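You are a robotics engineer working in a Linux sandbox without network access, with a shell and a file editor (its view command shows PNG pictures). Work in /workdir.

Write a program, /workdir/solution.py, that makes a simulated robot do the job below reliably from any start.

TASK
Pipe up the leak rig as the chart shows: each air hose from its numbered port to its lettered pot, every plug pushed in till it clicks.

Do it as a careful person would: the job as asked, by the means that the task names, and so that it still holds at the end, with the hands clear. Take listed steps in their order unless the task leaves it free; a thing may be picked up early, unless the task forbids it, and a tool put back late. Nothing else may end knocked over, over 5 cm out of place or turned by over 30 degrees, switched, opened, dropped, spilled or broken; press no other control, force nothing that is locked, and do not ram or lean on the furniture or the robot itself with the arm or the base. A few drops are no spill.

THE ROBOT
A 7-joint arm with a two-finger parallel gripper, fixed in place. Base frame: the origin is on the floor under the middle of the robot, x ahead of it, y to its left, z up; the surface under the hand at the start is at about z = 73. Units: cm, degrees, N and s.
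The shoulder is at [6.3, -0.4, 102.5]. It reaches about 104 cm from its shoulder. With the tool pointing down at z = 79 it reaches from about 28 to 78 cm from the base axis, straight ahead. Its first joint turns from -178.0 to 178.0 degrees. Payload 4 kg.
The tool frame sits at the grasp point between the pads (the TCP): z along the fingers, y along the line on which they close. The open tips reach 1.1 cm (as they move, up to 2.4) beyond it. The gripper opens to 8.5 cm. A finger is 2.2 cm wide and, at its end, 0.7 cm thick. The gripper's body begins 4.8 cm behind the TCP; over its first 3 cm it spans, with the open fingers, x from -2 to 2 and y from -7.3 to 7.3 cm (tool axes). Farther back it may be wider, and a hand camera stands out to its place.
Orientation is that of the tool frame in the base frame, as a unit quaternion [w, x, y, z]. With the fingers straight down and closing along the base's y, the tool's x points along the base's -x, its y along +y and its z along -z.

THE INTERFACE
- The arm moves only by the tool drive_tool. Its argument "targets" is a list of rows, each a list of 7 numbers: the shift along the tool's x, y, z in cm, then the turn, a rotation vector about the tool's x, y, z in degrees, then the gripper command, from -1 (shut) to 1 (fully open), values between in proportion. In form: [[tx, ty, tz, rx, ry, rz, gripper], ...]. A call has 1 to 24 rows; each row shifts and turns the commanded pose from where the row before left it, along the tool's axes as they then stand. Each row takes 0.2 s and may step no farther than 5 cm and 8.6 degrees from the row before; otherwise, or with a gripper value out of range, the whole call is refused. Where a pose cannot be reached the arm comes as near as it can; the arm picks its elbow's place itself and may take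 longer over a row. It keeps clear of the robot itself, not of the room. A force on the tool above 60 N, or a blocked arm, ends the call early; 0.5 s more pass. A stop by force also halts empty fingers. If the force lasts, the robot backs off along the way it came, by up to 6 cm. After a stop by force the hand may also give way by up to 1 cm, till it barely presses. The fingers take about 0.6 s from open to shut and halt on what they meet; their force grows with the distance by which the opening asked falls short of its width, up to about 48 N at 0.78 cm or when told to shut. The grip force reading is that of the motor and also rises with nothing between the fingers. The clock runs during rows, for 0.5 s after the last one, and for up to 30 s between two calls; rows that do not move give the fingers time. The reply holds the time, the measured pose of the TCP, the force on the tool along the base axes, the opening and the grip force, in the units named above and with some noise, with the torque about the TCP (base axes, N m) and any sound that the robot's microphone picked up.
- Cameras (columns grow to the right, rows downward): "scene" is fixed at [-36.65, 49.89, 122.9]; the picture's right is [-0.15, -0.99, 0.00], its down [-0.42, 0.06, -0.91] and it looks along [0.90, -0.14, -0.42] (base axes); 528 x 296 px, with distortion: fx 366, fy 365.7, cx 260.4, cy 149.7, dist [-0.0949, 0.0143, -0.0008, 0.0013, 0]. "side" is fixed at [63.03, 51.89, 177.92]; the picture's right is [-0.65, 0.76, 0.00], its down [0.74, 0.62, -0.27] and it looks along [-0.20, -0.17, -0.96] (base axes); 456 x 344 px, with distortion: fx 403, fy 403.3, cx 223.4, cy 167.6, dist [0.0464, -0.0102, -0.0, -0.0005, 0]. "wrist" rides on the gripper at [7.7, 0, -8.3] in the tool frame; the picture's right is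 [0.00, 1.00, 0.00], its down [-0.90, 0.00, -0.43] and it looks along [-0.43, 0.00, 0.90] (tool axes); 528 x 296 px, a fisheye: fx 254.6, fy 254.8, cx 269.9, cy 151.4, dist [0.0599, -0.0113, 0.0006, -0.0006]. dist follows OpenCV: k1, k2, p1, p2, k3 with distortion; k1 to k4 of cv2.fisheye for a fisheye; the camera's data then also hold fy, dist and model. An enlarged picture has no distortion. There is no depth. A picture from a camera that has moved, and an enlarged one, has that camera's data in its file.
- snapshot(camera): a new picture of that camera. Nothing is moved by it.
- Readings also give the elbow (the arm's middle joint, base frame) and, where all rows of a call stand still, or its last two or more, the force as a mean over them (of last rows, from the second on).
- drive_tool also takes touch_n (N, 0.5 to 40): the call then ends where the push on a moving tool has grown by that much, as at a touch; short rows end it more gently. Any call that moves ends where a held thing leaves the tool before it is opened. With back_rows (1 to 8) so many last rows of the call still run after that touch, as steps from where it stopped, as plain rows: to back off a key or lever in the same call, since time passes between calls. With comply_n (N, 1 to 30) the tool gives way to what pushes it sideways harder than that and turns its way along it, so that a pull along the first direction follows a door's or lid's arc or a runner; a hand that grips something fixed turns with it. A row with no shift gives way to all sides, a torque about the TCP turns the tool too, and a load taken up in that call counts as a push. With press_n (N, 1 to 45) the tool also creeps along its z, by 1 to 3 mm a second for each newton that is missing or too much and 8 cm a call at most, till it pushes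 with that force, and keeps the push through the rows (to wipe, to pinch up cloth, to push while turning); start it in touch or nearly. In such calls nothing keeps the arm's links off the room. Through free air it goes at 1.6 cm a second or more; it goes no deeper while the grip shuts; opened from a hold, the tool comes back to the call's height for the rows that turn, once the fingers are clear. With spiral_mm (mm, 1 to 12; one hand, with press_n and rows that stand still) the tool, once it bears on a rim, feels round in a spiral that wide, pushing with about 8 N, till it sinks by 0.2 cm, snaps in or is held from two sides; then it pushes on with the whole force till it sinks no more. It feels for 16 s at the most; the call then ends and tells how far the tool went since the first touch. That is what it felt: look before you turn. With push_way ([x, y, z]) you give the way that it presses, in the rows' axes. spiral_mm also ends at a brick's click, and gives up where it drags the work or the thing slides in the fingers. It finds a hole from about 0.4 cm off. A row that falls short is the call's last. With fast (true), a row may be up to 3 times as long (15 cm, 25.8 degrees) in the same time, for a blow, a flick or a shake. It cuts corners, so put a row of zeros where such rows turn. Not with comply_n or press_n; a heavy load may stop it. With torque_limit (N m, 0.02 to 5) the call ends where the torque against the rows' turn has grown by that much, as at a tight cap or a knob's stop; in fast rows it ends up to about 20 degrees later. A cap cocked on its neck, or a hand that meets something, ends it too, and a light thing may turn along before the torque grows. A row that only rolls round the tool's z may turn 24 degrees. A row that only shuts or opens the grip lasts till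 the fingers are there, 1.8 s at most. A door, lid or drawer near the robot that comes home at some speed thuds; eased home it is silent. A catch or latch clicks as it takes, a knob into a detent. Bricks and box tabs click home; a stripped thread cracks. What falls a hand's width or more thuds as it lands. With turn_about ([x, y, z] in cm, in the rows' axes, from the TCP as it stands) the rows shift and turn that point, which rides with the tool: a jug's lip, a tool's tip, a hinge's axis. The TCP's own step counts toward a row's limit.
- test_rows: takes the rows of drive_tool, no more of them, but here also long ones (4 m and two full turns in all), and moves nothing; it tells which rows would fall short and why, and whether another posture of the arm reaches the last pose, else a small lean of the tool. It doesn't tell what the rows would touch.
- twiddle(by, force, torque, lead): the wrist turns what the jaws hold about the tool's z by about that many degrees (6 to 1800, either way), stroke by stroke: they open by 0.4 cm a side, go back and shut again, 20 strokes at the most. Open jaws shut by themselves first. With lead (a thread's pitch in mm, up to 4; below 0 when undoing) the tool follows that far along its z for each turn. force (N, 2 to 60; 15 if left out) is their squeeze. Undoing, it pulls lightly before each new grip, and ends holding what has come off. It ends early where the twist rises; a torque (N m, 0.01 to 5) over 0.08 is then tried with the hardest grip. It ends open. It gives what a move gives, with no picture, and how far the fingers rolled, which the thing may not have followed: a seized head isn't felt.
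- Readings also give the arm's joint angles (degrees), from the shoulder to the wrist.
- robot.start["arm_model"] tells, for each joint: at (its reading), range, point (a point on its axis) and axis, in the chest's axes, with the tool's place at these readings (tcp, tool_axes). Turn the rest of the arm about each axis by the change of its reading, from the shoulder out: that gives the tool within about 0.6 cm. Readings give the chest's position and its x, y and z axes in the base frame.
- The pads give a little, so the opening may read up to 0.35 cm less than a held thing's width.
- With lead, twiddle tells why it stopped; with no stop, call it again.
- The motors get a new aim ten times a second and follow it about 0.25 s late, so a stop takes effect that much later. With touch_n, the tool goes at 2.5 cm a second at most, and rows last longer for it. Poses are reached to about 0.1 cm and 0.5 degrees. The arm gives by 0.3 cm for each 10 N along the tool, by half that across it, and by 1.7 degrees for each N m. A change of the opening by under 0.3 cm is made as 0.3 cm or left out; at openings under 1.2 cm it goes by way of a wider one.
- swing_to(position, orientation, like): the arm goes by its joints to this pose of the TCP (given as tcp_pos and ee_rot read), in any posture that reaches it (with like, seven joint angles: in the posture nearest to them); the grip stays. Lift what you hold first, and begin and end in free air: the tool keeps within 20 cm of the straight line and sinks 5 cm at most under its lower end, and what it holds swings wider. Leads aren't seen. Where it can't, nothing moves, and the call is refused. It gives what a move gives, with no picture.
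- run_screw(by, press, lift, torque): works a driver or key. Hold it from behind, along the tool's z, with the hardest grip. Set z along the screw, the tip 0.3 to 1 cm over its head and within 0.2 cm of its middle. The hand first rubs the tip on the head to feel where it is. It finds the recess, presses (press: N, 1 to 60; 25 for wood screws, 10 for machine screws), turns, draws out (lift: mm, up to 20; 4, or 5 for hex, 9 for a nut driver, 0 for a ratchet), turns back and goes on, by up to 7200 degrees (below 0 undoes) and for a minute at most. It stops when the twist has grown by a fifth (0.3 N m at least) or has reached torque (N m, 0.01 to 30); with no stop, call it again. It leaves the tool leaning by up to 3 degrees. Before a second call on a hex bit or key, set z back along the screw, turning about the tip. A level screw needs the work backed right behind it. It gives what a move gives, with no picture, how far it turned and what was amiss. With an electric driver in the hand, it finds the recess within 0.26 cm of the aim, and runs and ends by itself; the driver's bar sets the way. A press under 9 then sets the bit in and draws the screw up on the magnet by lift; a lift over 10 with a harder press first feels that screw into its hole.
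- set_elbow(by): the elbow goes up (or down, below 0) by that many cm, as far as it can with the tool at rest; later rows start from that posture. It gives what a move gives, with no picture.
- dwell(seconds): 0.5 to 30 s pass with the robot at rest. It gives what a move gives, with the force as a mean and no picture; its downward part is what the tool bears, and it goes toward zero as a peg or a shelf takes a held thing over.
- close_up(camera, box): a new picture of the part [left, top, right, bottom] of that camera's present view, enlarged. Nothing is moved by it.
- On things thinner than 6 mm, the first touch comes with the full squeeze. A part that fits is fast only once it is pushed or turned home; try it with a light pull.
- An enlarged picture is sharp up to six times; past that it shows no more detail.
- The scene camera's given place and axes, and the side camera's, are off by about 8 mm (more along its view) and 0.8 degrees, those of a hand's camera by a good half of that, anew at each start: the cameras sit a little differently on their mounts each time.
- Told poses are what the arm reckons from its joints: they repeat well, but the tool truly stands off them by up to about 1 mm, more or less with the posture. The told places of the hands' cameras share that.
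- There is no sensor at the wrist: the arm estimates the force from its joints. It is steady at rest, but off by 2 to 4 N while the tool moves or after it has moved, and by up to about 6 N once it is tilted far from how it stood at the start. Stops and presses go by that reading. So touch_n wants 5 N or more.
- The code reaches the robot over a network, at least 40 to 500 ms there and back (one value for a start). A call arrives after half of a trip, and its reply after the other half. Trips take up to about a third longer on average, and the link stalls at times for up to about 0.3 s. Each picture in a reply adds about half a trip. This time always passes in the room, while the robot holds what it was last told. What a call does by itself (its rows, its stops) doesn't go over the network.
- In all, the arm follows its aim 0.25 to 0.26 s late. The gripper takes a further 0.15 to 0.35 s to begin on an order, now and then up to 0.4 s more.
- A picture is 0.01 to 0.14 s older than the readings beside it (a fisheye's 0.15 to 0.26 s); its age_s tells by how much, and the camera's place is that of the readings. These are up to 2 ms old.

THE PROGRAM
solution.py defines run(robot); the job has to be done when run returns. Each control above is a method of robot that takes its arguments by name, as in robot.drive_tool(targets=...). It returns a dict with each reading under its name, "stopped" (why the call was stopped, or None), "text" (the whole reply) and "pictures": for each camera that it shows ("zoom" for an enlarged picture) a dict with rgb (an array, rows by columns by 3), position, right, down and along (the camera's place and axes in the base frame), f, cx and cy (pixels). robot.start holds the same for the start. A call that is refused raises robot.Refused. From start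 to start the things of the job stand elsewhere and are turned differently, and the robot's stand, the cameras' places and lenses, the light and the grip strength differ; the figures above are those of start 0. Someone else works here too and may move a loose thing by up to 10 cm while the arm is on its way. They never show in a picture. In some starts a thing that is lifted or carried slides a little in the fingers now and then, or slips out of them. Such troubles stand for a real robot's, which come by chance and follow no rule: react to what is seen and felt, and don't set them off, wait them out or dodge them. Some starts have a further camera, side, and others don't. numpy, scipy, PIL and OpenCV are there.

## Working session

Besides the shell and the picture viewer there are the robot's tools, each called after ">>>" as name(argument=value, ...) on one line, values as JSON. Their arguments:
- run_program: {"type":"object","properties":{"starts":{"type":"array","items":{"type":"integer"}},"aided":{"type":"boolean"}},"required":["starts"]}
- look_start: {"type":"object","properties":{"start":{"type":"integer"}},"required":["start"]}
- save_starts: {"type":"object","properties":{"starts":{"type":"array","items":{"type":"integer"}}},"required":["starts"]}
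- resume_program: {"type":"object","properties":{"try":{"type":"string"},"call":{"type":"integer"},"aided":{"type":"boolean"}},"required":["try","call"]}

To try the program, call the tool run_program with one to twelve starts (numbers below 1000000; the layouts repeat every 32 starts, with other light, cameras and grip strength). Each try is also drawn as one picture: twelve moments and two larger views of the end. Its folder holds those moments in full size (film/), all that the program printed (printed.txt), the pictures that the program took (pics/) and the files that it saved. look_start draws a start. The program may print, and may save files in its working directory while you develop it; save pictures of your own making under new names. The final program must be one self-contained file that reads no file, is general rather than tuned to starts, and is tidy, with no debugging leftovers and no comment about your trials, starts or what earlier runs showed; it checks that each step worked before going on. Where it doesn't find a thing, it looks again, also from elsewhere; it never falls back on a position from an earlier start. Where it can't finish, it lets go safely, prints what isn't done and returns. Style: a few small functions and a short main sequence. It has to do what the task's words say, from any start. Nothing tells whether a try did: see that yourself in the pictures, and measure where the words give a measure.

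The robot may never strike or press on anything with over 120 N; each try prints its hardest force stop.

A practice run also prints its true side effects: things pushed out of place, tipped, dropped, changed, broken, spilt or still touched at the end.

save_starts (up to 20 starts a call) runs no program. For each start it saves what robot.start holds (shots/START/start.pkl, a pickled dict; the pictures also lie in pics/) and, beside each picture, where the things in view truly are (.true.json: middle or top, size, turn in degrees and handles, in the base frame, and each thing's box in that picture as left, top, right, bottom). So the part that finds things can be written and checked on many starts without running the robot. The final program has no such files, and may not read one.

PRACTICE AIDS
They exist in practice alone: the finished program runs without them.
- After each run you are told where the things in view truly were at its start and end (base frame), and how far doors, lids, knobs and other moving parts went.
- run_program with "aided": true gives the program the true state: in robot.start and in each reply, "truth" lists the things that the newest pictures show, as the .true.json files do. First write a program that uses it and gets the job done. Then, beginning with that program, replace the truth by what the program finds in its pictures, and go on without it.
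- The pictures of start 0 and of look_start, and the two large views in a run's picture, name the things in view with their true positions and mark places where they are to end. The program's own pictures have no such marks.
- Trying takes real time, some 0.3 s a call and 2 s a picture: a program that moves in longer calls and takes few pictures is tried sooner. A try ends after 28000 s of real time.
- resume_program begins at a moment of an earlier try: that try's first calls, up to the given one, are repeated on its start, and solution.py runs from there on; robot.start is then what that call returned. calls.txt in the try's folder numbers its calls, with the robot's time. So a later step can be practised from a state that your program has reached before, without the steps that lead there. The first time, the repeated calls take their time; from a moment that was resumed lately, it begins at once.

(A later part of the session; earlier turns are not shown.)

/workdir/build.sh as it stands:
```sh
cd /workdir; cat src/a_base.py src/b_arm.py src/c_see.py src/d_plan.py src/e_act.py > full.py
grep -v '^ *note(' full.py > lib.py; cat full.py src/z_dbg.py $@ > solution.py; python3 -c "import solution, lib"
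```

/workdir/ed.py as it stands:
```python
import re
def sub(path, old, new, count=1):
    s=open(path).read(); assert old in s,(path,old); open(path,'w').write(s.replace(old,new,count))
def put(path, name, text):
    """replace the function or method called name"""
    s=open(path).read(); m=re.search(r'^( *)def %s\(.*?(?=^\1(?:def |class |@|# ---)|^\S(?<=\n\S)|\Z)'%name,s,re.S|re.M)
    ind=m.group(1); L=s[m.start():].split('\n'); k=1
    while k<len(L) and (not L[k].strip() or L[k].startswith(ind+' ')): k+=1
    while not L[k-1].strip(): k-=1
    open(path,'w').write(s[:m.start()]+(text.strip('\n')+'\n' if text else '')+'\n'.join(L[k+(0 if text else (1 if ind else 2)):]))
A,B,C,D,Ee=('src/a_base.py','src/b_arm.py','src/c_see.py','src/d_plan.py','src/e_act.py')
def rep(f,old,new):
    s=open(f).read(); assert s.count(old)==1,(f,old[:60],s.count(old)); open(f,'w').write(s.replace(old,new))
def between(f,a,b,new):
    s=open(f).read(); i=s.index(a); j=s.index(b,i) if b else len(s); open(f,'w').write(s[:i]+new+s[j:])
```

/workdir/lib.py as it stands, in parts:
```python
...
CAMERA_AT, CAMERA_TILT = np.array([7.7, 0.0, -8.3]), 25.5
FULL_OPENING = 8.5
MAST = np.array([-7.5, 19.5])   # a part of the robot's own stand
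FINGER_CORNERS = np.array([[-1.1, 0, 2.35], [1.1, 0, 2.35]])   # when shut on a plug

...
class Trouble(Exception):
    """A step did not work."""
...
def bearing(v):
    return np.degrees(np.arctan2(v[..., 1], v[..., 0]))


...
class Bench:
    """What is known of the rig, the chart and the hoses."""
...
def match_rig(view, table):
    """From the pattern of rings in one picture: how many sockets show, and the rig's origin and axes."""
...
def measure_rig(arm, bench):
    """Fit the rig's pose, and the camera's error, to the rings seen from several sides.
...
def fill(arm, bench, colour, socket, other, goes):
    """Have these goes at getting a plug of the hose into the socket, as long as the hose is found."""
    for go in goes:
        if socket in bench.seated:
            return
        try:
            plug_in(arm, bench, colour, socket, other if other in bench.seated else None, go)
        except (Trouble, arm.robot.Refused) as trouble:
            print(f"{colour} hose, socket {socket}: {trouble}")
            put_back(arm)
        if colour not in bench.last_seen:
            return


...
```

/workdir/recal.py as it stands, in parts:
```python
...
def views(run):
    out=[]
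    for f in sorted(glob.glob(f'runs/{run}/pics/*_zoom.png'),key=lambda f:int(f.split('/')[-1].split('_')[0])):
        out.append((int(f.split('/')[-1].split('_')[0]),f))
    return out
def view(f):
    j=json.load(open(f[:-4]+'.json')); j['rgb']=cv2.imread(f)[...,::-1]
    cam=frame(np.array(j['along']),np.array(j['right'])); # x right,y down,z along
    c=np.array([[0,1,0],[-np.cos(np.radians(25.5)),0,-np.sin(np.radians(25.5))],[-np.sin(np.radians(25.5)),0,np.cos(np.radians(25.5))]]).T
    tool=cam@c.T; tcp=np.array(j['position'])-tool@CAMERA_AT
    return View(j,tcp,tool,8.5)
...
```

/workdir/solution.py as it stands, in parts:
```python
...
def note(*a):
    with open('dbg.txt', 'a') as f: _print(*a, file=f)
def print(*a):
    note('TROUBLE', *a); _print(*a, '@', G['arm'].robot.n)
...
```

View /workdir/v/j.png

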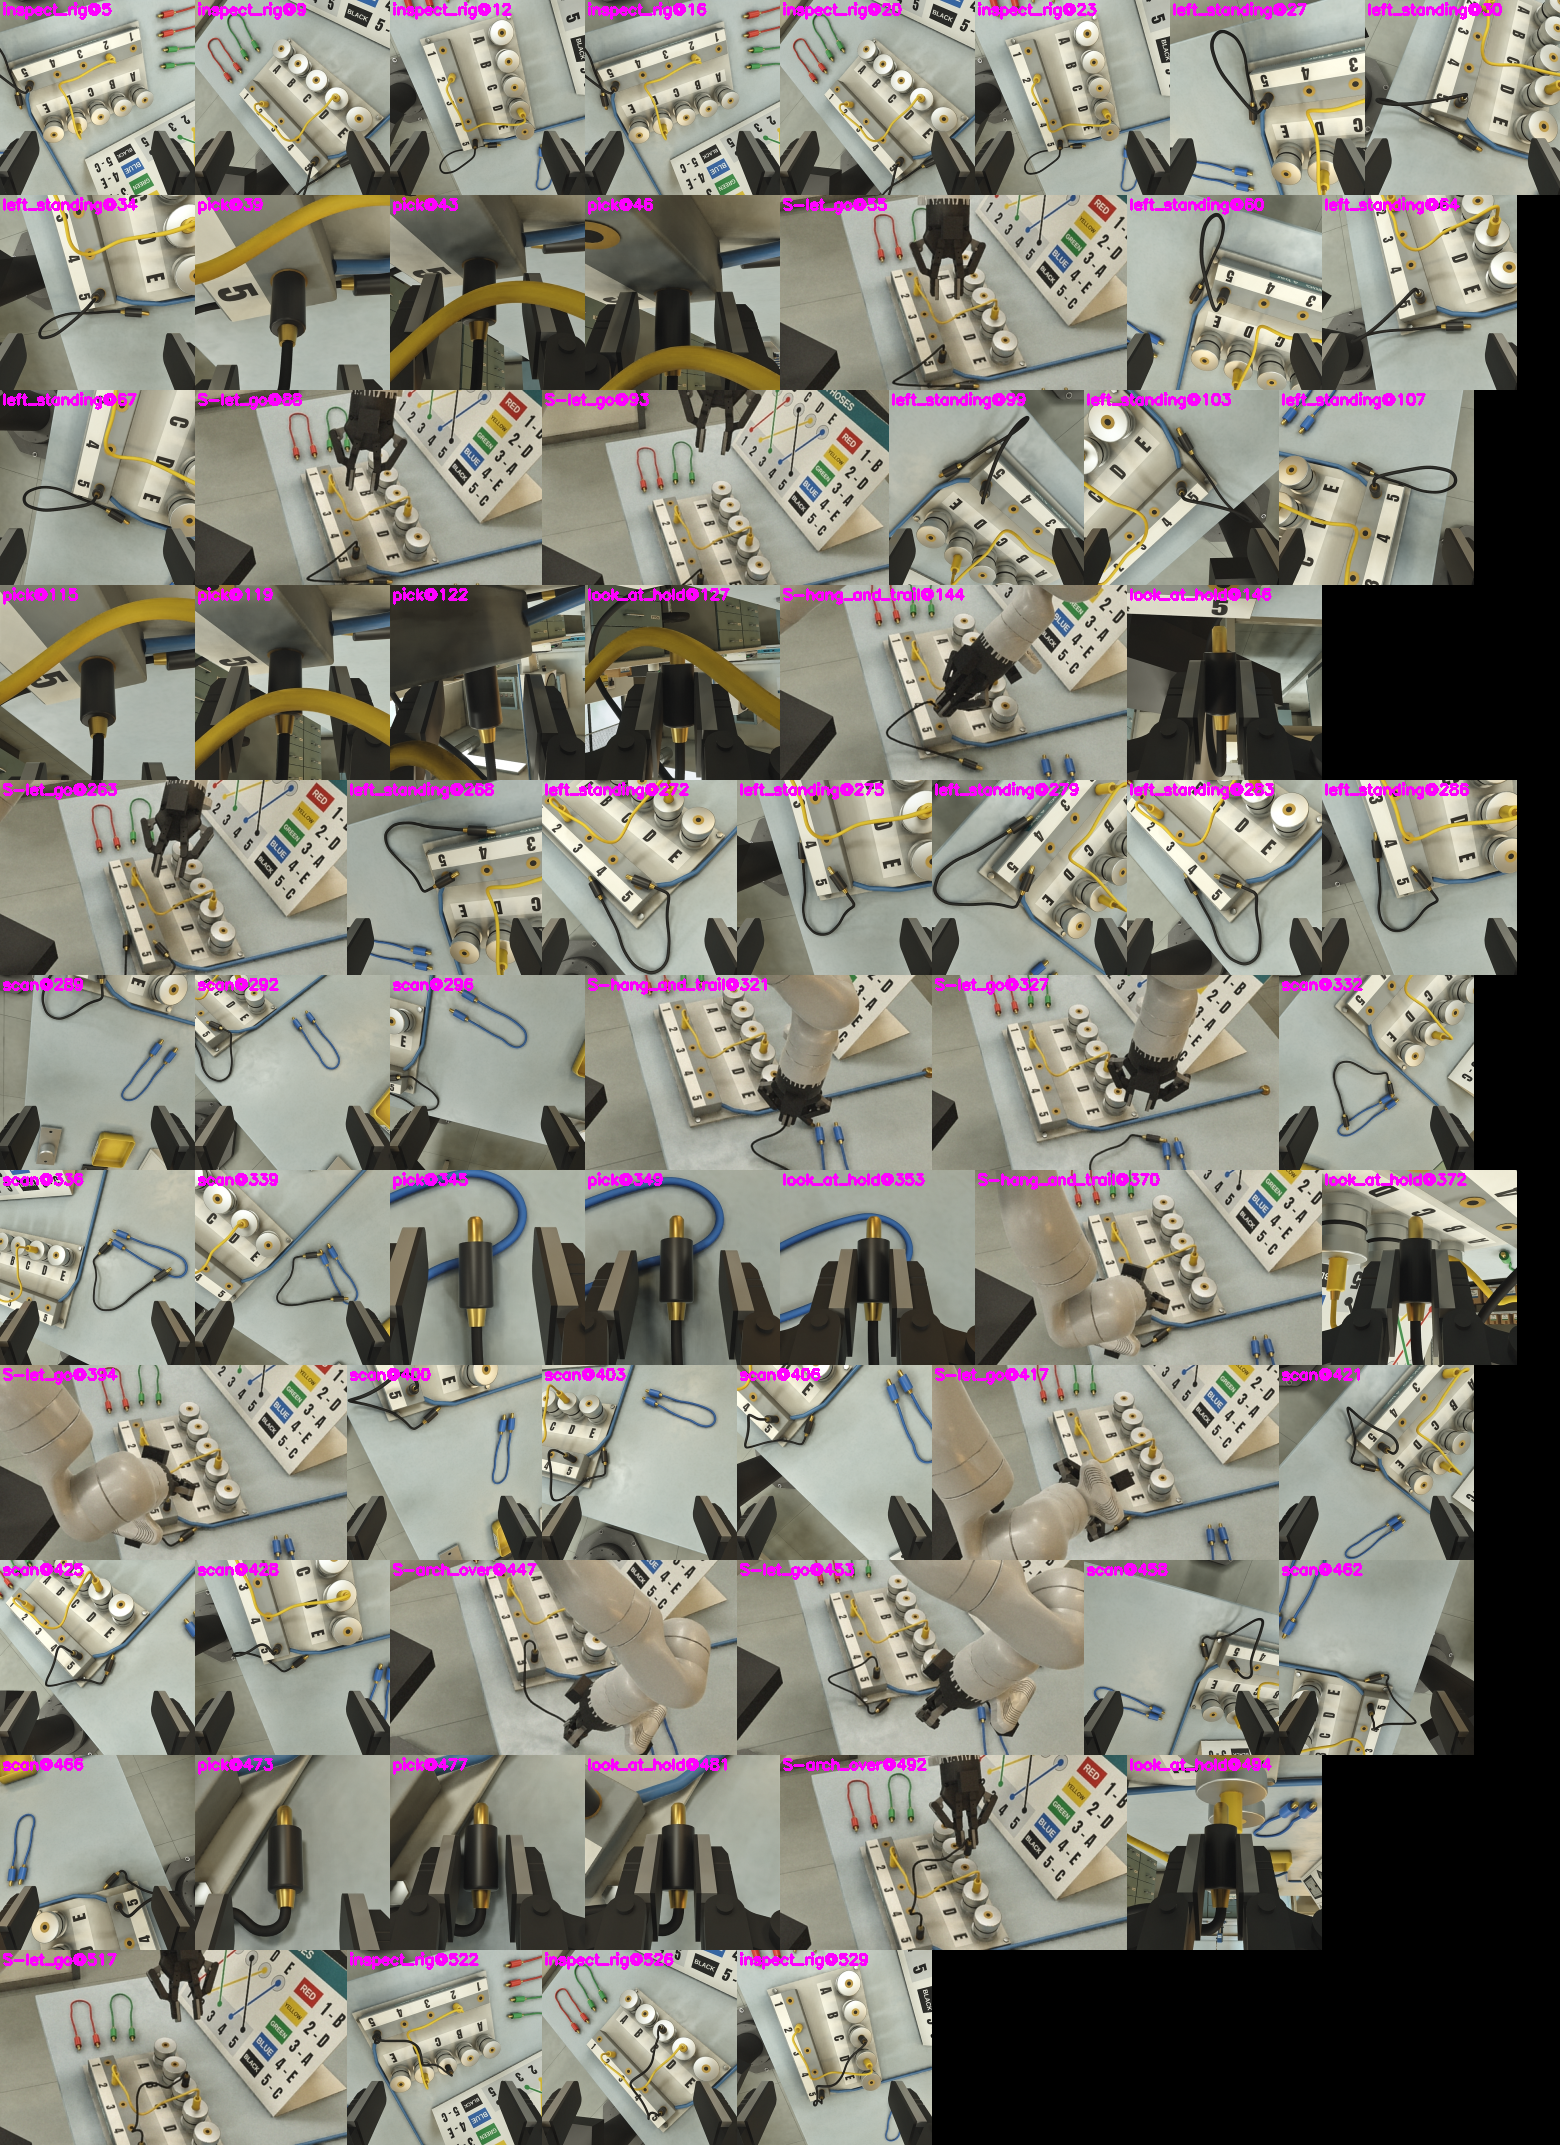

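```bash
cd /workdir && sh build.sh && cp lib.py old/lib_new.py && cp old/lib_049.py solution.py && md5sum solution.py runs/049_start5121/solution.py && for r in runs/048_* runs/049_*; do echo "$r  first $(stat -c %y $r/solution.py | cut -c12-19)  last $(stat -c %y $r/film.png | cut -c12-19) dir $(stat -c %w $r | cut -c12-19)  robot $(tail -1 $r/calls.txt | cut -d' ' -f1-2) $(tail -1 $r/printed.txt | grep -o 'real.*')"; done; diff old/lib_049.py old/lib_new.py | grep -c '^[<>]'; awk 'length>120' old/lib_new.py | wc -l
```

```text
7a8fac0d7272cb359126a7adfe6df579  solution.py
7a8fac0d7272cb359126a7adfe6df579  runs/049_start5121/solution.py
runs/048_start4096  first 01:50:07  last 00:00:00 dir 01:50:07  robot 1179 1803.0 real 2352
runs/048_start4098  first 01:49:33  last 00:00:00 dir 01:49:33  robot 839 1520.3 real 1956
runs/048_start4100  first 01:49:48  last 00:00:00 dir 01:49:48  robot 1036 1790.4 real 2179
runs/048_start4102  first 01:49:48  last 00:00:00 dir 01:49:48  robot 1056 1715.3 real 2174
runs/048_start4103  first 01:49:31  last 00:00:00 dir 01:49:31  robot 1193 2082.2 real 2650
runs/048_start4104  first 01:49:32  last 00:00:00 dir 01:49:32  robot 1154 1967.7 real 2639
runs/048_start4107  first 01:49:48  last 00:00:00 dir 01:49:48  robot 1010 2137.3 real 2596
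runs/048_start4108  first 01:50:07  last 00:00:00 dir 01:50:07  robot 851 1570.5 real 1908
runs/048_start4111  first 01:50:05  last 00:00:00 dir 01:50:05  robot 975 1592.8 real 2165
runs/048_start4112  first 01:49:48  last 00:00:00 dir 01:49:48  robot 1503 2472.1 real 3147
runs/048_start4113  first 01:50:07  last 00:00:00 dir 01:50:07  robot 1141 2001.8 real 2426
runs/048_start4115  first 01:49:32  last 00:00:00 dir 01:49:32  robot 857 1524.6 real 1891
runs/049_start5121  first 02:45:55  last 00:00:00 dir 02:45:55  robot 907 1507.0 
runs/049_start5123  first 02:46:15  last 00:00:00 dir 02:46:15  robot 2213 4497.4 
runs/049_start5125  first 02:45:54  last 00:00:00 dir 02:45:54  robot 904 1966.0 
runs/049_start5129  first 02:45:55  last 00:00:00 dir 02:45:55  robot 1007 1637.7 
runs/049_start5134  first 02:46:13  last 00:00:00 dir 02:46:13  robot 1053 1797.2 
runs/049_start5138  first 02:46:36  last 00:00:00 dir 02:46:36  robot 3331 4974.3 
runs/049_start5140  first 02:46:15  last 00:00:00 dir 02:46:15  robot 1035 1781.4 
runs/049_start5142  first 02:45:55  last 00:00:00 dir 02:45:55  robot 933 1495.7 
runs/049_start5145  first 02:46:13  last 00:00:00 dir 02:46:13  robot 1020 2050.3 
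runs/049_start5147  first 02:46:32  last 00:00:00 dir 02:46:32  robot 1031 1694.9 
runs/049_start5149  first 02:46:38  last 00:00:00 dir 02:46:38  robot 1098 2104.9 
runs/049_start5150  first 02:46:38  last 00:00:00 dir 02:46:38  robot 896 1597.3 
101
0
```

```bash
cd /workdir && python3 - <<'E'
from ed import *
rep(A,'FULL_OPENING = 8.5\n','FULL_OPENING = 8.5\nPATIENCE = 3600.0   # seconds after which no further go is begun\n')
rep(Ee,'''        if socket in bench.seated:
            return
        try:
''','''        if socket in bench.seated:
            return
        if arm.reply["time"] > PATIENCE:
            raise Trouble("too many goes have failed")
        try:
''')
E
sh build.sh && cp old/lib_049.py solution.py && python3 - <<'E'
from recal import *
for run,ns in (('049_start5138',(27,82,94,33,37,47,51,60,64)),('049_start5123',(32,86,96,39,45,52,56,65,69)),('049_start5138',(27,7,None,33,37,47,51,60,64))):
    b=Bench(73.); V=[view(f) for n,f in views(run)[:8]]
    for v in V:
        c,o,a=match_rig(v,73.)
        if c>=10: b.origin,b.axes,b.found=o,a,True; break
    it=iter(ns)
    class Fake:
        def look(s,*a):
            n=next(it); return n and view(f'runs/{run}/pics/{n:03d}_zoom.png')
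    arm=Fake(); measure_rig(arm,b); print(run,b.origin,'turn %.2f'%bearing(b.axes[:,0]),arm.camera_error)
E
awk 'length>120' lib.py | wc -l; grep -c "note(" lib.py; diff old/lib_049.py lib.py | grep '^>' | cut -c1-125
```

```text
049_start5138 [28.24 36.78 73.11] turn -45.30 [ 0.42  0.35 -0.42  0.02  0.46  0.71]
049_start5123 [45.74 33.16 73.2 ] turn -44.82 [ 0.14  0.08 -0.88  0.25  0.08  0.36]
049_start5138 [28.27 36.75 73.13] turn -45.00 [ 0.42  0.38 -0.45  0.18  0.48  0.46]
0
0
> PATIENCE = 3600.0   # seconds after which no further go is begun
>         self.unclicked = {}     # colour -> the socket in which a plug of it stands that does not count as home
>     def strike_off(self, socket):
>         """Count the plug in this socket as loose again."""
>         colour = self.seated.pop(socket)
>         self.unclicked[colour], self.last_seen[colour] = socket, self.socket(socket)
> 
> def sighted(view, bench):
>     """The sockets, by their index, whose rings show about where they should, and the pixels of their holes."""
>     sockets, holes = bench.world(list(SOCKETS.values())), rings(view)
>     misses = norm(view.project(sockets) - holes[:, None]) / view.scale(sockets)
>     near = misses.min(axis=1) < 2.2
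>     return misses.argmin(axis=1)[near], holes[near]
> 
> 
>     """Fit the rig's pose, and the camera's error, to the rings seen from several sides.
> 
>     The looks at the rig's ends tell its turn from the camera's roll."""
>     looks = ((0, 0, 0.1, 34, 90), (-16, 0, 0.1, 40, 90), (16, 0, 0.1, 40, 90), (0, 0.5, 0.1, 32, 0),
>              (0, 0, 0.6, 30, 90), (0, -0.5, 0.1, 32, 180), (0, 0, 0, 28, 220), (0, 0, 0.3, 38, -30),
>              (0, 0, -0.2, 28, 10))
>     views = [arm.look(bench.world([aim, 6.5, 5]), bench.axes @ [x, y, -1], distance, 17 + abs(aim) / 2,
>                       roll + bearing(bench.axes[:, 0])) for aim, x, y, distance, roll in looks]
>     sightings = [(view, *seen) for view in views if view and len((seen := sighted(view, bench))[0])]
>     model = np.array(list(SOCKETS.values()))
>     if any(sum(i in sockets for _, sockets, _ in sightings) < 2 for i in range(len(model))):
>         for view, sockets, holes in sightings:
>             points = model[sockets] @ frame(UP, heading(x[3])).T + x[:3]
>             misses = (view.corrected(x[4:]).project(points) - holes) / view.scale(points)[:, None]
>             rows.append(misses - 0.8 * np.median(misses, axis=0))   # a shift of a whole view is mostly the arm's
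>         return np.append(np.vstack(rows), x[4:] * 0.03)
>     """The plug of this hose that was left in a socket but does not count as home, if it still stands there."""
>             bench.strike_off(socket)
>     """Raise what is held a little, after a firm pull if it stands in a socket."""
>     if colour in bench.unclicked:
>         arm.line(arm.tcp + 2.5 * UP, arm.tool, touch_n=40)
> def fill(arm, bench, colour, socket, other, goes):
>     """Have these goes at getting a plug of the hose into the socket, as long as the hose is found."""
>     for go in goes:
>         if socket in bench.seated:
>             return
>         if arm.reply["time"] > PATIENCE:
>             raise Trouble("too many goes have failed")
>         try:
>             plug_in(arm, bench, colour, socket, other if other in bench.seated else None, go)
>         except (Trouble, arm.robot.Refused) as trouble:
>             print(f"{colour} hose, socket {socket}: {trouble}")
>             put_back(arm)
>         if colour not in bench.last_seen:
>             return
> 
> 
> def connect(arm, bench, colour, sockets, rounds):
>     """Plug in both ends of a hose and look the rig over.
> 
>     If one end will not go in, the next round pulls the other out again and lays the hose afresh."""
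>     lone = []
>     for goes in rounds:
>         if all(socket in bench.seated for socket in sockets):
>             return
>         if len(lone) == 1 and lone[0] in bench.seated and colour not in bench.unclicked:
>             bench.strike_off(lone[0])
>         for socket, other in (sockets, sockets[::-1]):
>             fill(arm, bench, colour, socket, other, goes)
>         lone = [socket for socket in sockets if socket in bench.seated]
>         inspect_rig(arm, bench)
>         for rounds in ((range(8), range(2, 9)), (range(8, 12), range(12, 17))):
>             for colour, sockets in hoses:
>                 connect(arm, bench, colour, sockets, rounds)
```

```bash
cd /workdir && cp lib.py solution.py && cp lib.py old/lib_052.py && cp -r src old/src_052 && python3 -c "import solution" && md5sum solution.py
```

```text
8483cb088dea316093621746fec3347b  solution.py
```

>>> run_program(starts=[5123,5138,6150,6154,6156,6157,6165,6167,6168,6170,6172,6175], aided=false)

```text
start 5123: the program ran to its end; ended at 2798 s after 1415 calls; force stops 0; side effects: none; picture: runs/052_start5123/film.png
truly, at the start (base frame, cm): air hose middle [21.9, 54.7, 73.3]; hose plug middle [23.9, 45.0, 73.7], turned 59.0 degrees; hose plug middle [26.3, 46.8, 73.7], turned 22.0 degrees; air hose middle [65.1, 5.3, 73.3]; hose plug middle [58.7, 12.6, 73.7], turned -164.0 degrees; hose plug middle [62.6, 14.7, 73.7], turned 61.0 degrees; air hose middle [31.7, 60.7, 73.8]; hose plug middle [34.2, 51.9, 73.7], turned 8.0 degrees; hose plug middle [37.5, 53.6, 73.9], turned 17.0 degrees; air hose middle [80.2, 17.2, 73.3]; hose plug middle [72.2, 22.7, 73.7], turned 170.0 degrees; hose plug middle [75.5, 25.7, 73.7], turned 55.0 degrees; air hose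 middle [31.8, 65.2, 73.3]; hose plug middle [37.0, 57.0, 73.7], turned 161.0 degrees; hose plug middle [40.1, 60.1, 73.7], turned 131.0 degrees
truly, at the end (base frame, cm): air hose middle [45.8, 39.9, 82.9]; hose plug middle [50.9, 46.7, 80.1], turned 134.0 degrees; hose plug middle [37.5, 41.7, 78.1], turned -176.0 degrees; air hose middle [50.6, 34.8, 81.9]; hose plug middle [59.4, 38.2, 80.1], turned -45.0 degrees; hose plug middle [41.7, 37.5, 78.1], turned -155.0 degrees; air hose middle [44.5, 42.1, 84.7]; hose plug middle [46.0, 33.3, 78.1], turned 67.0 degrees; hose plug middle [46.7, 50.9, 80.1], turned 54.0 degrees; air hose middle [56.6, 31.4, 86.5]; hose plug middle [63.6, 34.0, 80.1], turned -30.0 degrees; hose plug middle [50.2, 29.0, 78.1], turned -33.0 degrees; air hose middle [54.0, 33.8, 86.0]; hose plug middle [54.4, 24.8, 78.1], turned 169.0 degrees; hose plug middle [55.1, 42.4, 80.1], turned -87.0 degrees; hose chart middle [60.3, 61.5, 86.3], turned -46.0 degrees
black hose, socket 5: the hose could not be lifted
green hose, socket 3: no loose plug shows
green hose, socket 3: no loose plug shows
green hose, socket 3: the green plug can't be reached
green hose, socket 3: the fingers closed to 0.0 cm instead of 0.44
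all ten plugs are home

start 5138: the program ran to its end; ended at 1450 s after 916 calls; force stops 0; side effects: none; picture: runs/052_start5138/film.png
truly, at the start (base frame, cm): air hose middle [4.6, 58.6, 73.3]; hose plug middle [9.0, 50.0, 73.7], turned 54.0 degrees; hose plug middle [12.3, 52.8, 73.7], turned 67.0 degrees; air hose middle [51.5, 10.3, 73.3]; hose plug middle [44.6, 17.2, 73.7], turned -160.0 degrees; hose plug middle [48.4, 19.5, 73.7], turned 65.0 degrees; air hose middle [11.7, 65.8, 73.3]; hose plug middle [14.7, 56.6, 73.7], turned 67.0 degrees; hose plug middle [18.5, 58.9, 73.7], turned 119.0 degrees; air hose middle [63.9, 25.4, 73.3]; hose plug middle [57.1, 32.4, 73.7], turned 159.0 degrees; hose plug middle [60.9, 34.7, 73.7], turned 43.0 degrees; air hose middle [15.1, 72.6, 73.3]; hose plug middle [21.8, 65.6, 73.7], turned 92.0 degrees; hose plug middle [24.2, 69.3, 73.7], turned 145.0 degrees
truly, at the end (base frame, cm): air hose middle [27.4, 44.7, 83.3]; hose plug middle [19.8, 45.3, 78.1], turned -162.0 degrees; hose plug middle [33.2, 50.2, 80.1], turned 36.0 degrees; air hose middle [32.8, 40.4, 81.0]; hose plug middle [41.7, 41.7, 80.1], turned -35.0 degrees; hose plug middle [24.0, 41.0, 78.1], turned -133.0 degrees; air hose middle [29.6, 43.8, 82.1]; hose plug middle [29.0, 54.4, 80.1], turned -162.0 degrees; hose plug middle [28.3, 36.8, 78.1], turned -10.0 degrees; air hose middle [40.2, 31.6, 84.3]; hose plug middle [45.9, 37.5, 80.1], turned -72.0 degrees; hose plug middle [32.5, 32.5, 78.1], turned -63.0 degrees; air hose middle [37.6, 36.8, 85.5]; hose plug middle [36.8, 28.3, 78.1], turned 92.0 degrees; hose plug middle [37.5, 45.9, 80.1], turned -138.0 degrees; hose chart middle [44.2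, 72.1, 86.3], turned -36.0 degrees
all ten plugs are home

start 6150: the program ran to its end; ended at 2059 s after 1161 calls; force stops 0; side effects: none; picture: runs/052_start6150/film.png
truly, at the start (base frame, cm): air hose middle [19.3, 59.7, 73.3]; hose plug middle [21.8, 50.4, 73.7], turned 43.0 degrees; hose plug middle [25.7, 52.5, 73.7], turned 55.0 degrees; air hose middle [62.5, 12.0, 73.3]; hose plug middle [53.8, 16.2, 73.7], turned -141.0 degrees; hose plug middle [56.5, 19.6, 73.7], turned 84.0 degrees; air hose middle [23.0, 68.0, 73.3]; hose plug middle [26.0, 58.8, 73.7], turned 67.0 degrees; hose plug middle [29.8, 61.1, 73.7], turned 119.0 degrees; air hose middle [77.4, 24.5, 73.3]; hose plug middle [70.8, 31.6, 73.7], turned 158.0 degrees; hose plug middle [74.6, 33.8, 73.7], turned 42.0 degrees; air hose middle [31.5, 69.5, 73.3]; hose plug middle [37.7, 62.1, 73.7], turned 89.0 degrees; hose plug middle [40.4, 65.6, 73.7], turned 142.0 degrees
truly, at the end (base frame, cm): air hose middle [42.4, 44.3, 83.7]; hose plug middle [34.0, 45.3, 78.1], turned -173.0 degrees; hose plug middle [47.4, 50.2, 80.1], turned -137.0 degrees; air hose middle [47.1, 42.2, 80.7]; hose plug middle [38.2, 41.0, 78.1], turned 20.0 degrees; hose plug middle [55.8, 41.7, 80.1], turned 11.0 degrees; air hose middle [39.6, 46.0, 84.8]; hose plug middle [43.1, 54.4, 80.1], turned -124.0 degrees; hose plug middle [42.4, 36.8, 78.1], turned 7.0 degrees; air hose middle [55.3, 34.1, 81.0]; hose plug middle [60.1, 37.5, 80.1], turned 59.0 degrees; hose plug middle [46.7, 32.6, 78.1], turned 2.0 degrees; air hose middle [50.2, 37.7, 80.6]; hose plug middle [50.9, 28.3, 78.1], turned -111.0 degrees; hose plug middle [51.7, 46.0, 80.1], turned -159.0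 degrees; hose chart middle [58.0, 71.0, 86.3], turned -48.0 degrees
all ten plugs are home

start 6154: the program ran to its end; ended at 1669 s after 1028 calls; force stops 0; side effects: none; picture: runs/052_start6154/film.png
truly, at the start (base frame, cm): air hose middle [6.6, 57.8, 73.7]; hose plug middle [12.6, 50.4, 73.7], turned 52.0 degrees; hose plug middle [14.7, 52.8, 73.7], turned 47.0 degrees; air hose middle [51.2, 11.5, 73.3]; hose plug middle [45.0, 19.1, 73.7], turned -166.0 degrees; hose plug middle [49.0, 21.0, 73.7], turned 59.0 degrees; air hose middle [8.2, 63.8, 73.5]; hose plug middle [16.6, 59.8, 73.8], turned 63.0 degrees; hose plug middle [18.2, 63.4, 73.7], turned 79.0 degrees; air hose middle [66.3, 27.0, 73.3]; hose plug middle [57.7, 31.6, 73.7], turned 177.0 degrees; hose plug middle [60.6, 34.9, 73.7], turned 61.0 degrees; air hose middle [15.2, 71.2, 73.3]; hose plug middle [23.2, 65.8, 73.7], turned 105.0 degrees; hose plug middle [24.8, 70.0, 73.7], turned 158.0 degrees
truly, at the end (base frame, cm): air hose middle [31.7, 48.0, 83.3]; hose plug middle [23.3, 48.8, 78.1], turned -143.0 degrees; hose plug middle [36.7, 53.8, 80.1], turned -142.0 degrees; air hose middle [37.1, 41.1, 83.7]; hose plug middle [45.2, 45.3, 80.1], turned 79.0 degrees; hose plug middle [27.6, 44.6, 78.1], turned -96.0 degrees; air hose middle [30.8, 50.0, 85.5]; hose plug middle [31.8, 40.3, 78.1], turned -132.0 degrees; hose plug middle [32.5, 58.0, 80.1], turned -110.0 degrees; air hose middle [44.2, 36.9, 83.5]; hose plug middle [49.5, 41.0, 80.1], turned 72.0 degrees; hose plug middle [36.1, 36.1, 78.1], turned -20.0 degrees; air hose middle [40.2, 40.8, 86.1]; hose plug middle [40.3, 31.8, 78.1], turned 170.0 degrees; hose plug middle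 [41.0, 49.5, 80.1], turned -95.0 degrees; hose chart middle [44.5, 76.0, 86.3], turned -51.0 degrees
yellow hose, socket D: the plug did not get past the socket's mouth
all ten plugs are home

start 6156: the program ran to its end; ended at 1810 s after 1052 calls; force stops 0; side effects: none; picture: runs/052_start6156/film.png
truly, at the start (base frame, cm): air hose middle [9.5, 55.3, 73.3]; hose plug middle [11.4, 45.8, 73.7], turned 39.0 degrees; hose plug middle [15.4, 47.6, 73.7], turned 51.0 degrees; air hose middle [56.8, 9.1, 73.3]; hose plug middle [48.4, 13.9, 73.7], turned -145.0 degrees; hose plug middle [51.4, 17.2, 73.7], turned 80.0 degrees; air hose middle [14.5, 61.7, 73.3]; hose plug middle [19.7, 53.5, 73.7], turned 81.0 degrees; hose plug middle [22.8, 56.6, 73.7], turned 134.0 degrees; air hose middle [69.3, 25.7, 73.3]; hose plug middle [60.3, 29.3, 73.7], turned -177.0 degrees; hose plug middle [62.9, 32.9, 73.7], turned 67.0 degrees; air hose middle [21.2, 64.7, 73.3]; hose plug middle [27.4, 57.2, 73.7], turned 88.0 degrees; hose plug middle [30.0, 60.7, 73.7], turned 141.0 degrees
truly, at the end (base frame, cm): air hose middle [31.9, 39.9, 83.2]; hose plug middle [36.8, 46.7, 80.1], turned 103.0 degrees; hose plug middle [23.3, 41.7, 78.1], turned -170.0 degrees; air hose middle [36.0, 36.4, 80.7]; hose plug middle [45.2, 38.2, 80.1], turned -64.0 degrees; hose plug middle [27.6, 37.5, 78.1], turned -167.0 degrees; air hose middle [30.8, 42.3, 82.5]; hose plug middle [32.5, 50.9, 80.1], turned -145.0 degrees; hose plug middle [31.8, 33.2, 78.1], turned 4.0 degrees; air hose middle [42.3, 32.6, 81.8]; hose plug middle [49.5, 34.0, 80.1], turned 75.0 degrees; hose plug middle [36.1, 29.1, 78.1], turned 34.0 degrees; air hose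 middle [41.6, 33.8, 82.9]; hose plug middle [40.3, 24.7, 78.1], turned 109.0 degrees; hose plug middle [41.0, 42.4, 80.1], turned -177.0 degrees; hose chart middle [44.1, 68.3, 86.3], turned -46.0 degrees
black hose, socket C: the plug did not get past the socket's mouth
black hose, socket C: the fingers closed to 0.29 cm instead of 1.5
all ten plugs are home

start 6157: the program ran to its end; ended at 1610 s after 950 calls; force stops 0; side effects: none; picture: runs/052_start6157/film.png
truly, at the start (base frame, cm): air hose middle [9.8, 48.8, 73.3]; hose plug middle [15.3, 40.7, 73.7], turned 62.0 degrees; hose plug middle [18.3, 44.0, 73.7], turned 74.0 degrees; air hose middle [50.6, 2.8, 73.3]; hose plug middle [44.7, 10.6, 73.7], turned -172.0 degrees; hose plug middle [48.8, 12.4, 73.7], turned 49.0 degrees; air hose middle [16.6, 55.2, 73.3]; hose plug middle [21.7, 47.0, 73.7], turned 80.0 degrees; hose plug middle [24.8, 50.1, 73.7], turned 133.0 degrees; air hose middle [64.2, 13.4, 73.3]; hose plug middle [55.0, 16.5, 73.7], turned -174.0 degrees; hose plug middle [57.3, 20.2, 73.7], turned 71.0 degrees; air hose middle [22.9, 67.8, 73.3]; hose plug middle [27.1, 59.1, 73.7], turned 74.0 degrees; hose plug middle [30.5, 61.8, 73.7], turned 126.0 degrees
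truly, at the end (base frame, cm): air hose middle [31.6, 43.0, 84.1]; hose plug middle [26.9, 38.2, 78.1], turned 19.0 degrees; hose plug middle [40.3, 43.1, 80.1], turned 165.0 degrees; air hose middle [39.6, 33.3, 81.3]; hose plug middle [48.8, 34.7, 80.1], turned -42.0 degrees; hose plug middle [31.1, 33.9, 78.1], turned -155.0 degrees; air hose middle [37.2, 38.5, 83.0]; hose plug middle [36.0, 47.4, 80.1], turned -29.0 degrees; hose plug middle [35.3, 29.8, 78.1], turned -19.0 degrees; air hose middle [43.3, 27.9, 81.8]; hose plug middle [53.0, 30.4, 80.1], turned 142.0 degrees; hose plug middle [39.6, 25.4, 78.1], turned -26.0 degrees; air hose middle [42.4, 30.6, 84.0]; hose plug middle [43.8, 21.2, 78.1], turned 170.0 degrees; hose plug middle [44.5, 38.9, 80.1], turned -84.0 degrees; hose chart middle [52.8, 62.3, 86.3], turned -44.0 degrees
all ten plugs are home

start 6165: the program ran to its end; ended at 2122 s after 1301 calls; force stops 0; side effects: none; picture: runs/052_start6165/film.png
truly, at the start (base frame, cm): air hose middle [21.8, 63.8, 73.5]; hose plug middle [24.4, 54.1, 73.7], turned -154.0 degrees; hose plug middle [27.8, 56.6, 73.8], turned -145.0 degrees; air hose middle [65.1, 14.3, 73.3]; hose plug middle [61.0, 23.2, 73.7], turned 180.0 degrees; hose plug middle [65.3, 24.1, 73.7], turned 45.0 degrees; air hose middle [24.6, 69.3, 73.6]; hose plug middle [30.5, 62.2, 73.7], turned 55.0 degrees; hose plug middle [33.0, 64.2, 73.7], turned 48.0 degrees; air hose middle [80.0, 24.4, 73.3]; hose plug middle [72.4, 30.4, 73.7], turned 167.0 degrees; hose plug middle [75.8, 33.2, 73.7], turned 51.0 degrees; air hose middle [32.5, 72.7, 73.3]; hose plug middle [39.6, 66.0, 73.7], turned 95.0 degrees; hose plug middle [41.8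, 69.8, 73.7], turned 148.0 degrees
truly, at the end (base frame, cm): air hose middle [46.8, 47.5, 82.5]; hose plug middle [50.9, 53.7, 80.1], turned 114.0 degrees; hose plug middle [37.5, 48.8, 78.1], turned -178.0 degrees; air hose middle [49.9, 44.1, 80.8]; hose plug middle [41.8, 44.5, 78.1], turned 111.0 degrees; hose plug middle [59.4, 45.3, 80.1], turned -36.0 degrees; air hose middle [43.5, 48.7, 83.0]; hose plug middle [46.0, 40.3, 78.1], turned 121.0 degrees; hose plug middle [46.7, 58.0, 80.1], turned -152.0 degrees; air hose middle [57.0, 38.9, 81.4]; hose plug middle [50.2, 36.1, 78.1], turned 0.0 degrees; hose plug middle [63.6, 41.0, 80.1], turned 10.0 degrees; air hose middle [55.0, 41.1, 80.9]; hose plug middle [54.4, 31.8, 78.1], turned -173.0 degrees; hose plug middle [55.2, 49.5, 80.1], turned -154.0 degrees; hose chart middle [60.4, 72.0, 86.3], turned -44.0 degrees
yellow hose, socket D: the plug slipped out of the fingers
red hose, socket 1: a swing was stopped: the held thing left the tool; the commanded pose is now the measured one
green hose, socket A: the fingers met something before they were round the plug
green hose, socket A: the fingers met something before they were round the plug
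blue hose, socket E: the fingers closed to 0.0 cm instead of 1.5
all ten plugs are home

start 6167: the program ran to its end; ended at 1864 s after 1126 calls; force stops 0; side effects: none; picture: runs/052_start6167/film.png
truly, at the start (base frame, cm): air hose middle [19.6, 65.2, 73.3]; hose plug middle [24.7, 56.9, 73.7], turned 59.0 degrees; hose plug middle [27.8, 60.0, 73.7], turned 71.0 degrees; air hose middle [62.7, 17.8, 73.3]; hose plug middle [54.8, 23.4, 73.7], turned -151.0 degrees; hose plug middle [58.1, 26.3, 73.7], turned 75.0 degrees; air hose middle [27.1, 71.5, 73.3]; hose plug middle [31.5, 62.8, 73.7], turned 75.0 degrees; hose plug middle [34.9, 65.6, 73.7], turned 128.0 degrees; air hose middle [78.6, 32.5, 73.3]; hose plug middle [68.9, 33.7, 73.7], turned -162.0 degrees; hose plug middle [70.4, 37.9, 73.7], turned 82.0 degrees; air hose middle [30.8, 79.1, 73.3]; hose plug middle [37.2, 71.8, 73.7], turned 89.0 degrees; hose plug middle [39.8, 75.3, 73.7], turned 142.0 degrees
truly, at the end (base frame, cm): air hose middle [42.4, 53.6, 81.2]; hose plug middle [34.0, 52.3, 78.1], turned -138.0 degrees; hose plug middle [47.4, 57.3, 80.1], turned -139.0 degrees; air hose middle [47.2, 45.6, 81.8]; hose plug middle [55.8, 48.8, 80.1], turned -30.0 degrees; hose plug middle [38.2, 48.1, 78.1], turned -121.0 degrees; air hose middle [40.3, 53.1, 85.9]; hose plug middle [43.1, 61.5, 80.1], turned -127.0 degrees; hose plug middle [42.4, 43.9, 78.1], turned -13.0 degrees; air hose middle [53.3, 42.2, 86.1]; hose plug middle [60.1, 44.6, 80.1], turned 73.0 degrees; hose plug middle [46.7, 39.7, 78.1], turned 81.0 degrees; air hose middle [52.0, 44.1, 85.3]; hose plug middle [50.9, 35.4, 78.1], turned 125.0 degrees; hose plug middle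 [51.6, 53.0, 80.1], turned -112.0 degrees; hose chart middle [62.1, 74.5, 86.3], turned -38.0 degrees
red hose, socket B: the fingers met something before they were round the plug
all ten plugs are home

start 6168: the program ran to its end; ended at 1747 s after 892 calls; force stops 0; side effects: none; picture: runs/052_start6168/film.png
truly, at the start (base frame, cm): air hose middle [9.0, 63.4, 73.3]; hose plug middle [15.2, 56.0, 73.7], turned 68.0 degrees; hose plug middle [17.9, 59.5, 73.7], turned 80.0 degrees; air hose middle [57.6, 17.4, 73.3]; hose plug middle [49.5, 22.8, 73.7], turned -149.0 degrees; hose plug middle [52.7, 25.8, 73.7], turned 76.0 degrees; air hose middle [17.7, 68.7, 73.3]; hose plug middle [23.4, 60.9, 73.7], turned 85.0 degrees; hose plug middle [26.3, 64.2, 73.7], turned 138.0 degrees; air hose middle [67.2, 26.8, 73.3]; hose plug middle [59.4, 32.5, 73.7], turned 169.0 degrees; hose plug middle [62.7, 35.4, 73.7], turned 53.0 degrees; air hose middle [19.1, 81.0, 73.3]; hose plug middle [22.7, 72.1, 73.7], turned 71.0 degrees; hose plug middle [26.3, 74.6, 73.7], turned 123.0 degrees
truly, at the end (base frame, cm): air hose middle [35.4, 51.5, 82.6]; hose plug middle [26.9, 52.3, 78.1], turned 178.0 degrees; hose plug middle [40.3, 57.3, 80.1], turned -161.0 degrees; air hose middle [39.8, 46.4, 80.6]; hose plug middle [48.8, 48.8, 80.1], turned -34.0 degrees; hose plug middle [31.1, 48.1, 78.1], turned -153.0 degrees; air hose middle [37.4, 51.4, 82.2]; hose plug middle [36.1, 61.5, 80.1], turned -160.0 degrees; hose plug middle [35.3, 43.8, 78.1], turned -15.0 degrees; air hose middle [47.8, 40.2, 81.4]; hose plug middle [53.0, 44.5, 80.1], turned 20.0 degrees; hose plug middle [39.6, 39.6, 78.1], turned -41.0 degrees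; air hose middle [43.4, 44.8, 80.7]; hose plug middle [43.8, 35.4, 78.1], turned -176.0 degrees; hose plug middle [44.6, 53.0, 80.1], turned -133.0 degrees; hose chart middle [49.9, 80.3, 86.3], turned -58.0 degrees
all ten plugs are home

start 6170: the program ran to its end; ended at 1782 s after 1047 calls; force stops 0; side effects: none; picture: runs/052_start6170/film.png
truly, at the start (base frame, cm): air hose middle [24.3, 53.4, 73.3]; hose plug middle [29.7, 45.3, 73.7], turned 61.0 degrees; hose plug middle [32.7, 48.5, 73.7], turned 73.0 degrees; air hose middle [69.2, 11.7, 73.3]; hose plug middle [62.0, 18.3, 73.7], turned -158.0 degrees; hose plug middle [65.6, 20.8, 73.7], turned 67.0 degrees; air hose middle [30.2, 63.9, 73.5]; hose plug middle [34.8, 55.1, 73.7], turned -142.0 degrees; hose plug middle [37.3, 58.1, 73.7], turned -147.0 degrees; air hose middle [81.4, 22.5, 73.3]; hose plug middle [73.0, 27.4, 73.7], turned 175.0 degrees; hose plug middle [76.0, 30.6, 73.7], turned 59.0 degrees; air hose middle [34.9, 67.6, 73.5]; hose plug middle [42.2, 61.6, 73.8], turned 56.0 degrees; hose plug middle [44.1, 64.7, 73.7], turned 61.0 degrees
truly, at the end (base frame, cm): air hose middle [49.1, 48.1, 80.8]; hose plug middle [41.0, 45.3, 78.1], turned -60.0 degrees; hose plug middle [54.4, 50.2, 80.1], turned -135.0 degrees; air hose middle [54.2, 38.6, 81.5]; hose plug middle [62.9, 41.7, 80.1], turned -41.0 degrees; hose plug middle [45.3, 41.0, 78.1], turned -119.0 degrees; air hose middle [48.8, 46.2, 82.4]; hose plug middle [50.2, 54.4, 80.1], turned -124.0 degrees; hose plug middle [49.5, 36.8, 78.1], turned -76.0 degrees; air hose middle [62.7, 33.7, 81.1]; hose plug middle [67.2, 37.5, 80.1], turned 76.0 degrees; hose plug middle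 [53.7, 32.5, 78.1], turned -16.0 degrees; air hose middle [55.3, 37.5, 84.3]; hose plug middle [58.0, 28.3, 78.1], turned 180.0 degrees; hose plug middle [58.7, 46.0, 80.1], turned -69.0 degrees; hose chart middle [68.3, 65.2, 86.3], turned -43.0 degrees
all ten plugs are home

start 6172: the program ran to its end; ended at 2006 s after 1174 calls; force stops 0; side effects: none; picture: runs/052_start6172/film.png
truly, at the start (base frame, cm): air hose middle [16.9, 62.2, 73.5]; hose plug middle [19.3, 52.7, 73.7], turned -155.0 degrees; hose plug middle [22.2, 54.3, 73.7], turned -159.0 degrees; air hose middle [59.3, 14.9, 73.3]; hose plug middle [50.3, 18.7, 73.7], turned -138.0 degrees; hose plug middle [52.9, 22.2, 73.7], turned 87.0 degrees; air hose middle [18.7, 68.9, 73.6]; hose plug middle [24.7, 62.0, 73.7], turned 57.0 degrees; hose plug middle [27.7, 64.3, 73.7], turned 53.0 degrees; air hose middle [76.5, 31.4, 73.3]; hose plug middle [66.8, 31.1, 73.7], turned -153.0 degrees; hose plug middle [67.6, 35.4, 73.7], turned 91.0 degrees; air hose middle [24.3, 75.6, 73.3]; hose plug middle [29.6, 67.5, 73.7], turned 81.0 degrees; hose plug middle [32.7, 70.6, 73.7], turned 134.0 degrees
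truly, at the end (base frame, cm): air hose middle [39.0, 47.8, 81.7]; hose plug middle [30.4, 48.8, 78.1], turned -166.0 degrees; hose plug middle [43.8, 53.7, 80.1], turned -111.0 degrees; air hose middle [43.4, 43.4, 80.5]; hose plug middle [52.3, 45.3, 80.1], turned -42.0 degrees; hose plug middle [34.6, 44.6, 78.1], turned -153.0 degrees; air hose middle [38.4, 49.7, 83.5]; hose plug middle [39.6, 58.0, 80.1], turned 23.0 degrees; hose plug middle [38.9, 40.3, 78.1], turned -49.0 degrees; air hose middle [48.6, 41.8, 83.7]; hose plug middle [56.6, 41.0, 80.1], turned 55.0 degrees; hose plug middle [43.1, 36.1, 78.1], turned -29.0 degrees; air hose middle [46.3, 40.5, 81.4]; hose plug middle [47.4, 31.8, 78.1], turned -109.0 degrees; hose plug middle [48.1, 49.5, 80.1], turned -126.0 degrees; hose chart middle [56.7, 69.1, 86.3], turned -39.0 degrees
green hose, socket 3: no loose plug shows
green hose, socket 3: no loose plug shows
green hose, socket 3: the hose caught on something
green hose, socket 3: the plug slipped out of the fingers
all ten plugs are home

start 6175: the program ran to its end; ended at 1681 s after 983 calls; force stops 0; side effects: none; picture: runs/052_start6175/film.png
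truly, at the start (base frame, cm): air hose middle [8.7, 54.4, 73.3]; hose plug middle [14.6, 46.7, 73.7], turned 65.0 degrees; hose plug middle [17.4, 50.1, 73.7], turned 77.0 degrees; air hose middle [57.0, 13.1, 73.3]; hose plug middle [49.7, 19.5, 73.7], turned -157.0 degrees; hose plug middle [53.3, 22.1, 73.7], turned 68.0 degrees; air hose middle [17.1, 60.6, 73.3]; hose plug middle [23.5, 53.3, 73.7], turned 90.0 degrees; hose plug middle [26.0, 56.9, 73.7], turned 143.0 degrees; air hose middle [71.5, 22.1, 73.3]; hose plug middle [62.0, 24.4, 73.7], turned -169.0 degrees; hose plug middle [64.0, 28.3, 73.7], turned 76.0 degrees; air hose middle [19.6, 74.4, 73.3]; hose plug middle [22.5, 65.2, 73.7], turned 66.0 degrees; hose plug middle [26.3, 67.4, 73.7], turned 119.0 degrees
truly, at the end (base frame, cm): air hose middle [35.7, 45.3, 82.2]; hose plug middle [26.9, 45.3, 78.1], turned -72.0 degrees; hose plug middle [40.3, 50.2, 80.1], turned -95.0 degrees; air hose middle [39.7, 39.2, 81.3]; hose plug middle [48.8, 41.7, 80.1], turned -53.0 degrees; hose plug middle [31.1, 41.0, 78.1], turned -168.0 degrees; air hose middle [34.3, 45.9, 83.5]; hose plug middle [36.0, 54.4, 80.1], turned -127.0 degrees; hose plug middle [35.3, 36.8, 78.1], turned -13.0 degrees; air hose middle [47.0, 32.6, 83.0]; hose plug middle [53.0, 37.5, 80.1], turned 80.0 degrees; hose plug middle [39.6, 32.5, 78.1], turned -98.0 degrees; air hose middle [43.1, 37.3, 84.6]; hose plug middle [43.8, 28.3, 78.1], turned 85.0 degrees; hose plug middle [44.5, 46.0, 80.1], turned -119.0 degrees; hose chart middle [49.3, 68.8, 86.3], turned -43.0 degrees
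red hose, socket B: the plug did not get past the socket's mouth
all ten plugs are home
```

```bash
cd /workdir && md5sum solution.py runs/052_start6175/solution.py runs/052_start5123/solution.py && grep -c -E "note\(|pickle|truth|open\(" solution.py; grep -E "^(import|from) " solution.py | tr '\n' ';'; echo; grep -c -E "slipped|left the tool" runs/052_*/printed.txt
```

```text
8483cb088dea316093621746fec3347b  solution.py
8483cb088dea316093621746fec3347b  runs/052_start6175/solution.py
8483cb088dea316093621746fec3347b  runs/052_start5123/solution.py
0
from collections import namedtuple;from contextlib import suppress;from functools import cached_property;from itertools import product;import cv2;import numpy as np;from scipy.linalg import block_diag;from scipy.optimize import least_squares;from scipy.sparse.csgraph import connected_components;from scipy.spatial import ConvexHull, cKDTree;from scipy.spatial.transform import Rotation;
runs/052_start5123/printed.txt:0
runs/052_start5138/printed.txt:0
runs/052_start6150/printed.txt:0
runs/052_start6154/printed.txt:0
runs/052_start6156/printed.txt:0
runs/052_start6157/printed.txt:0
runs/052_start6165/printed.txt:2
runs/052_start6167/printed.txt:0
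runs/052_start6168/printed.txt:0
runs/052_start6170/printed.txt:0
runs/052_start6172/printed.txt:1
runs/052_start6175/printed.txt:0
```

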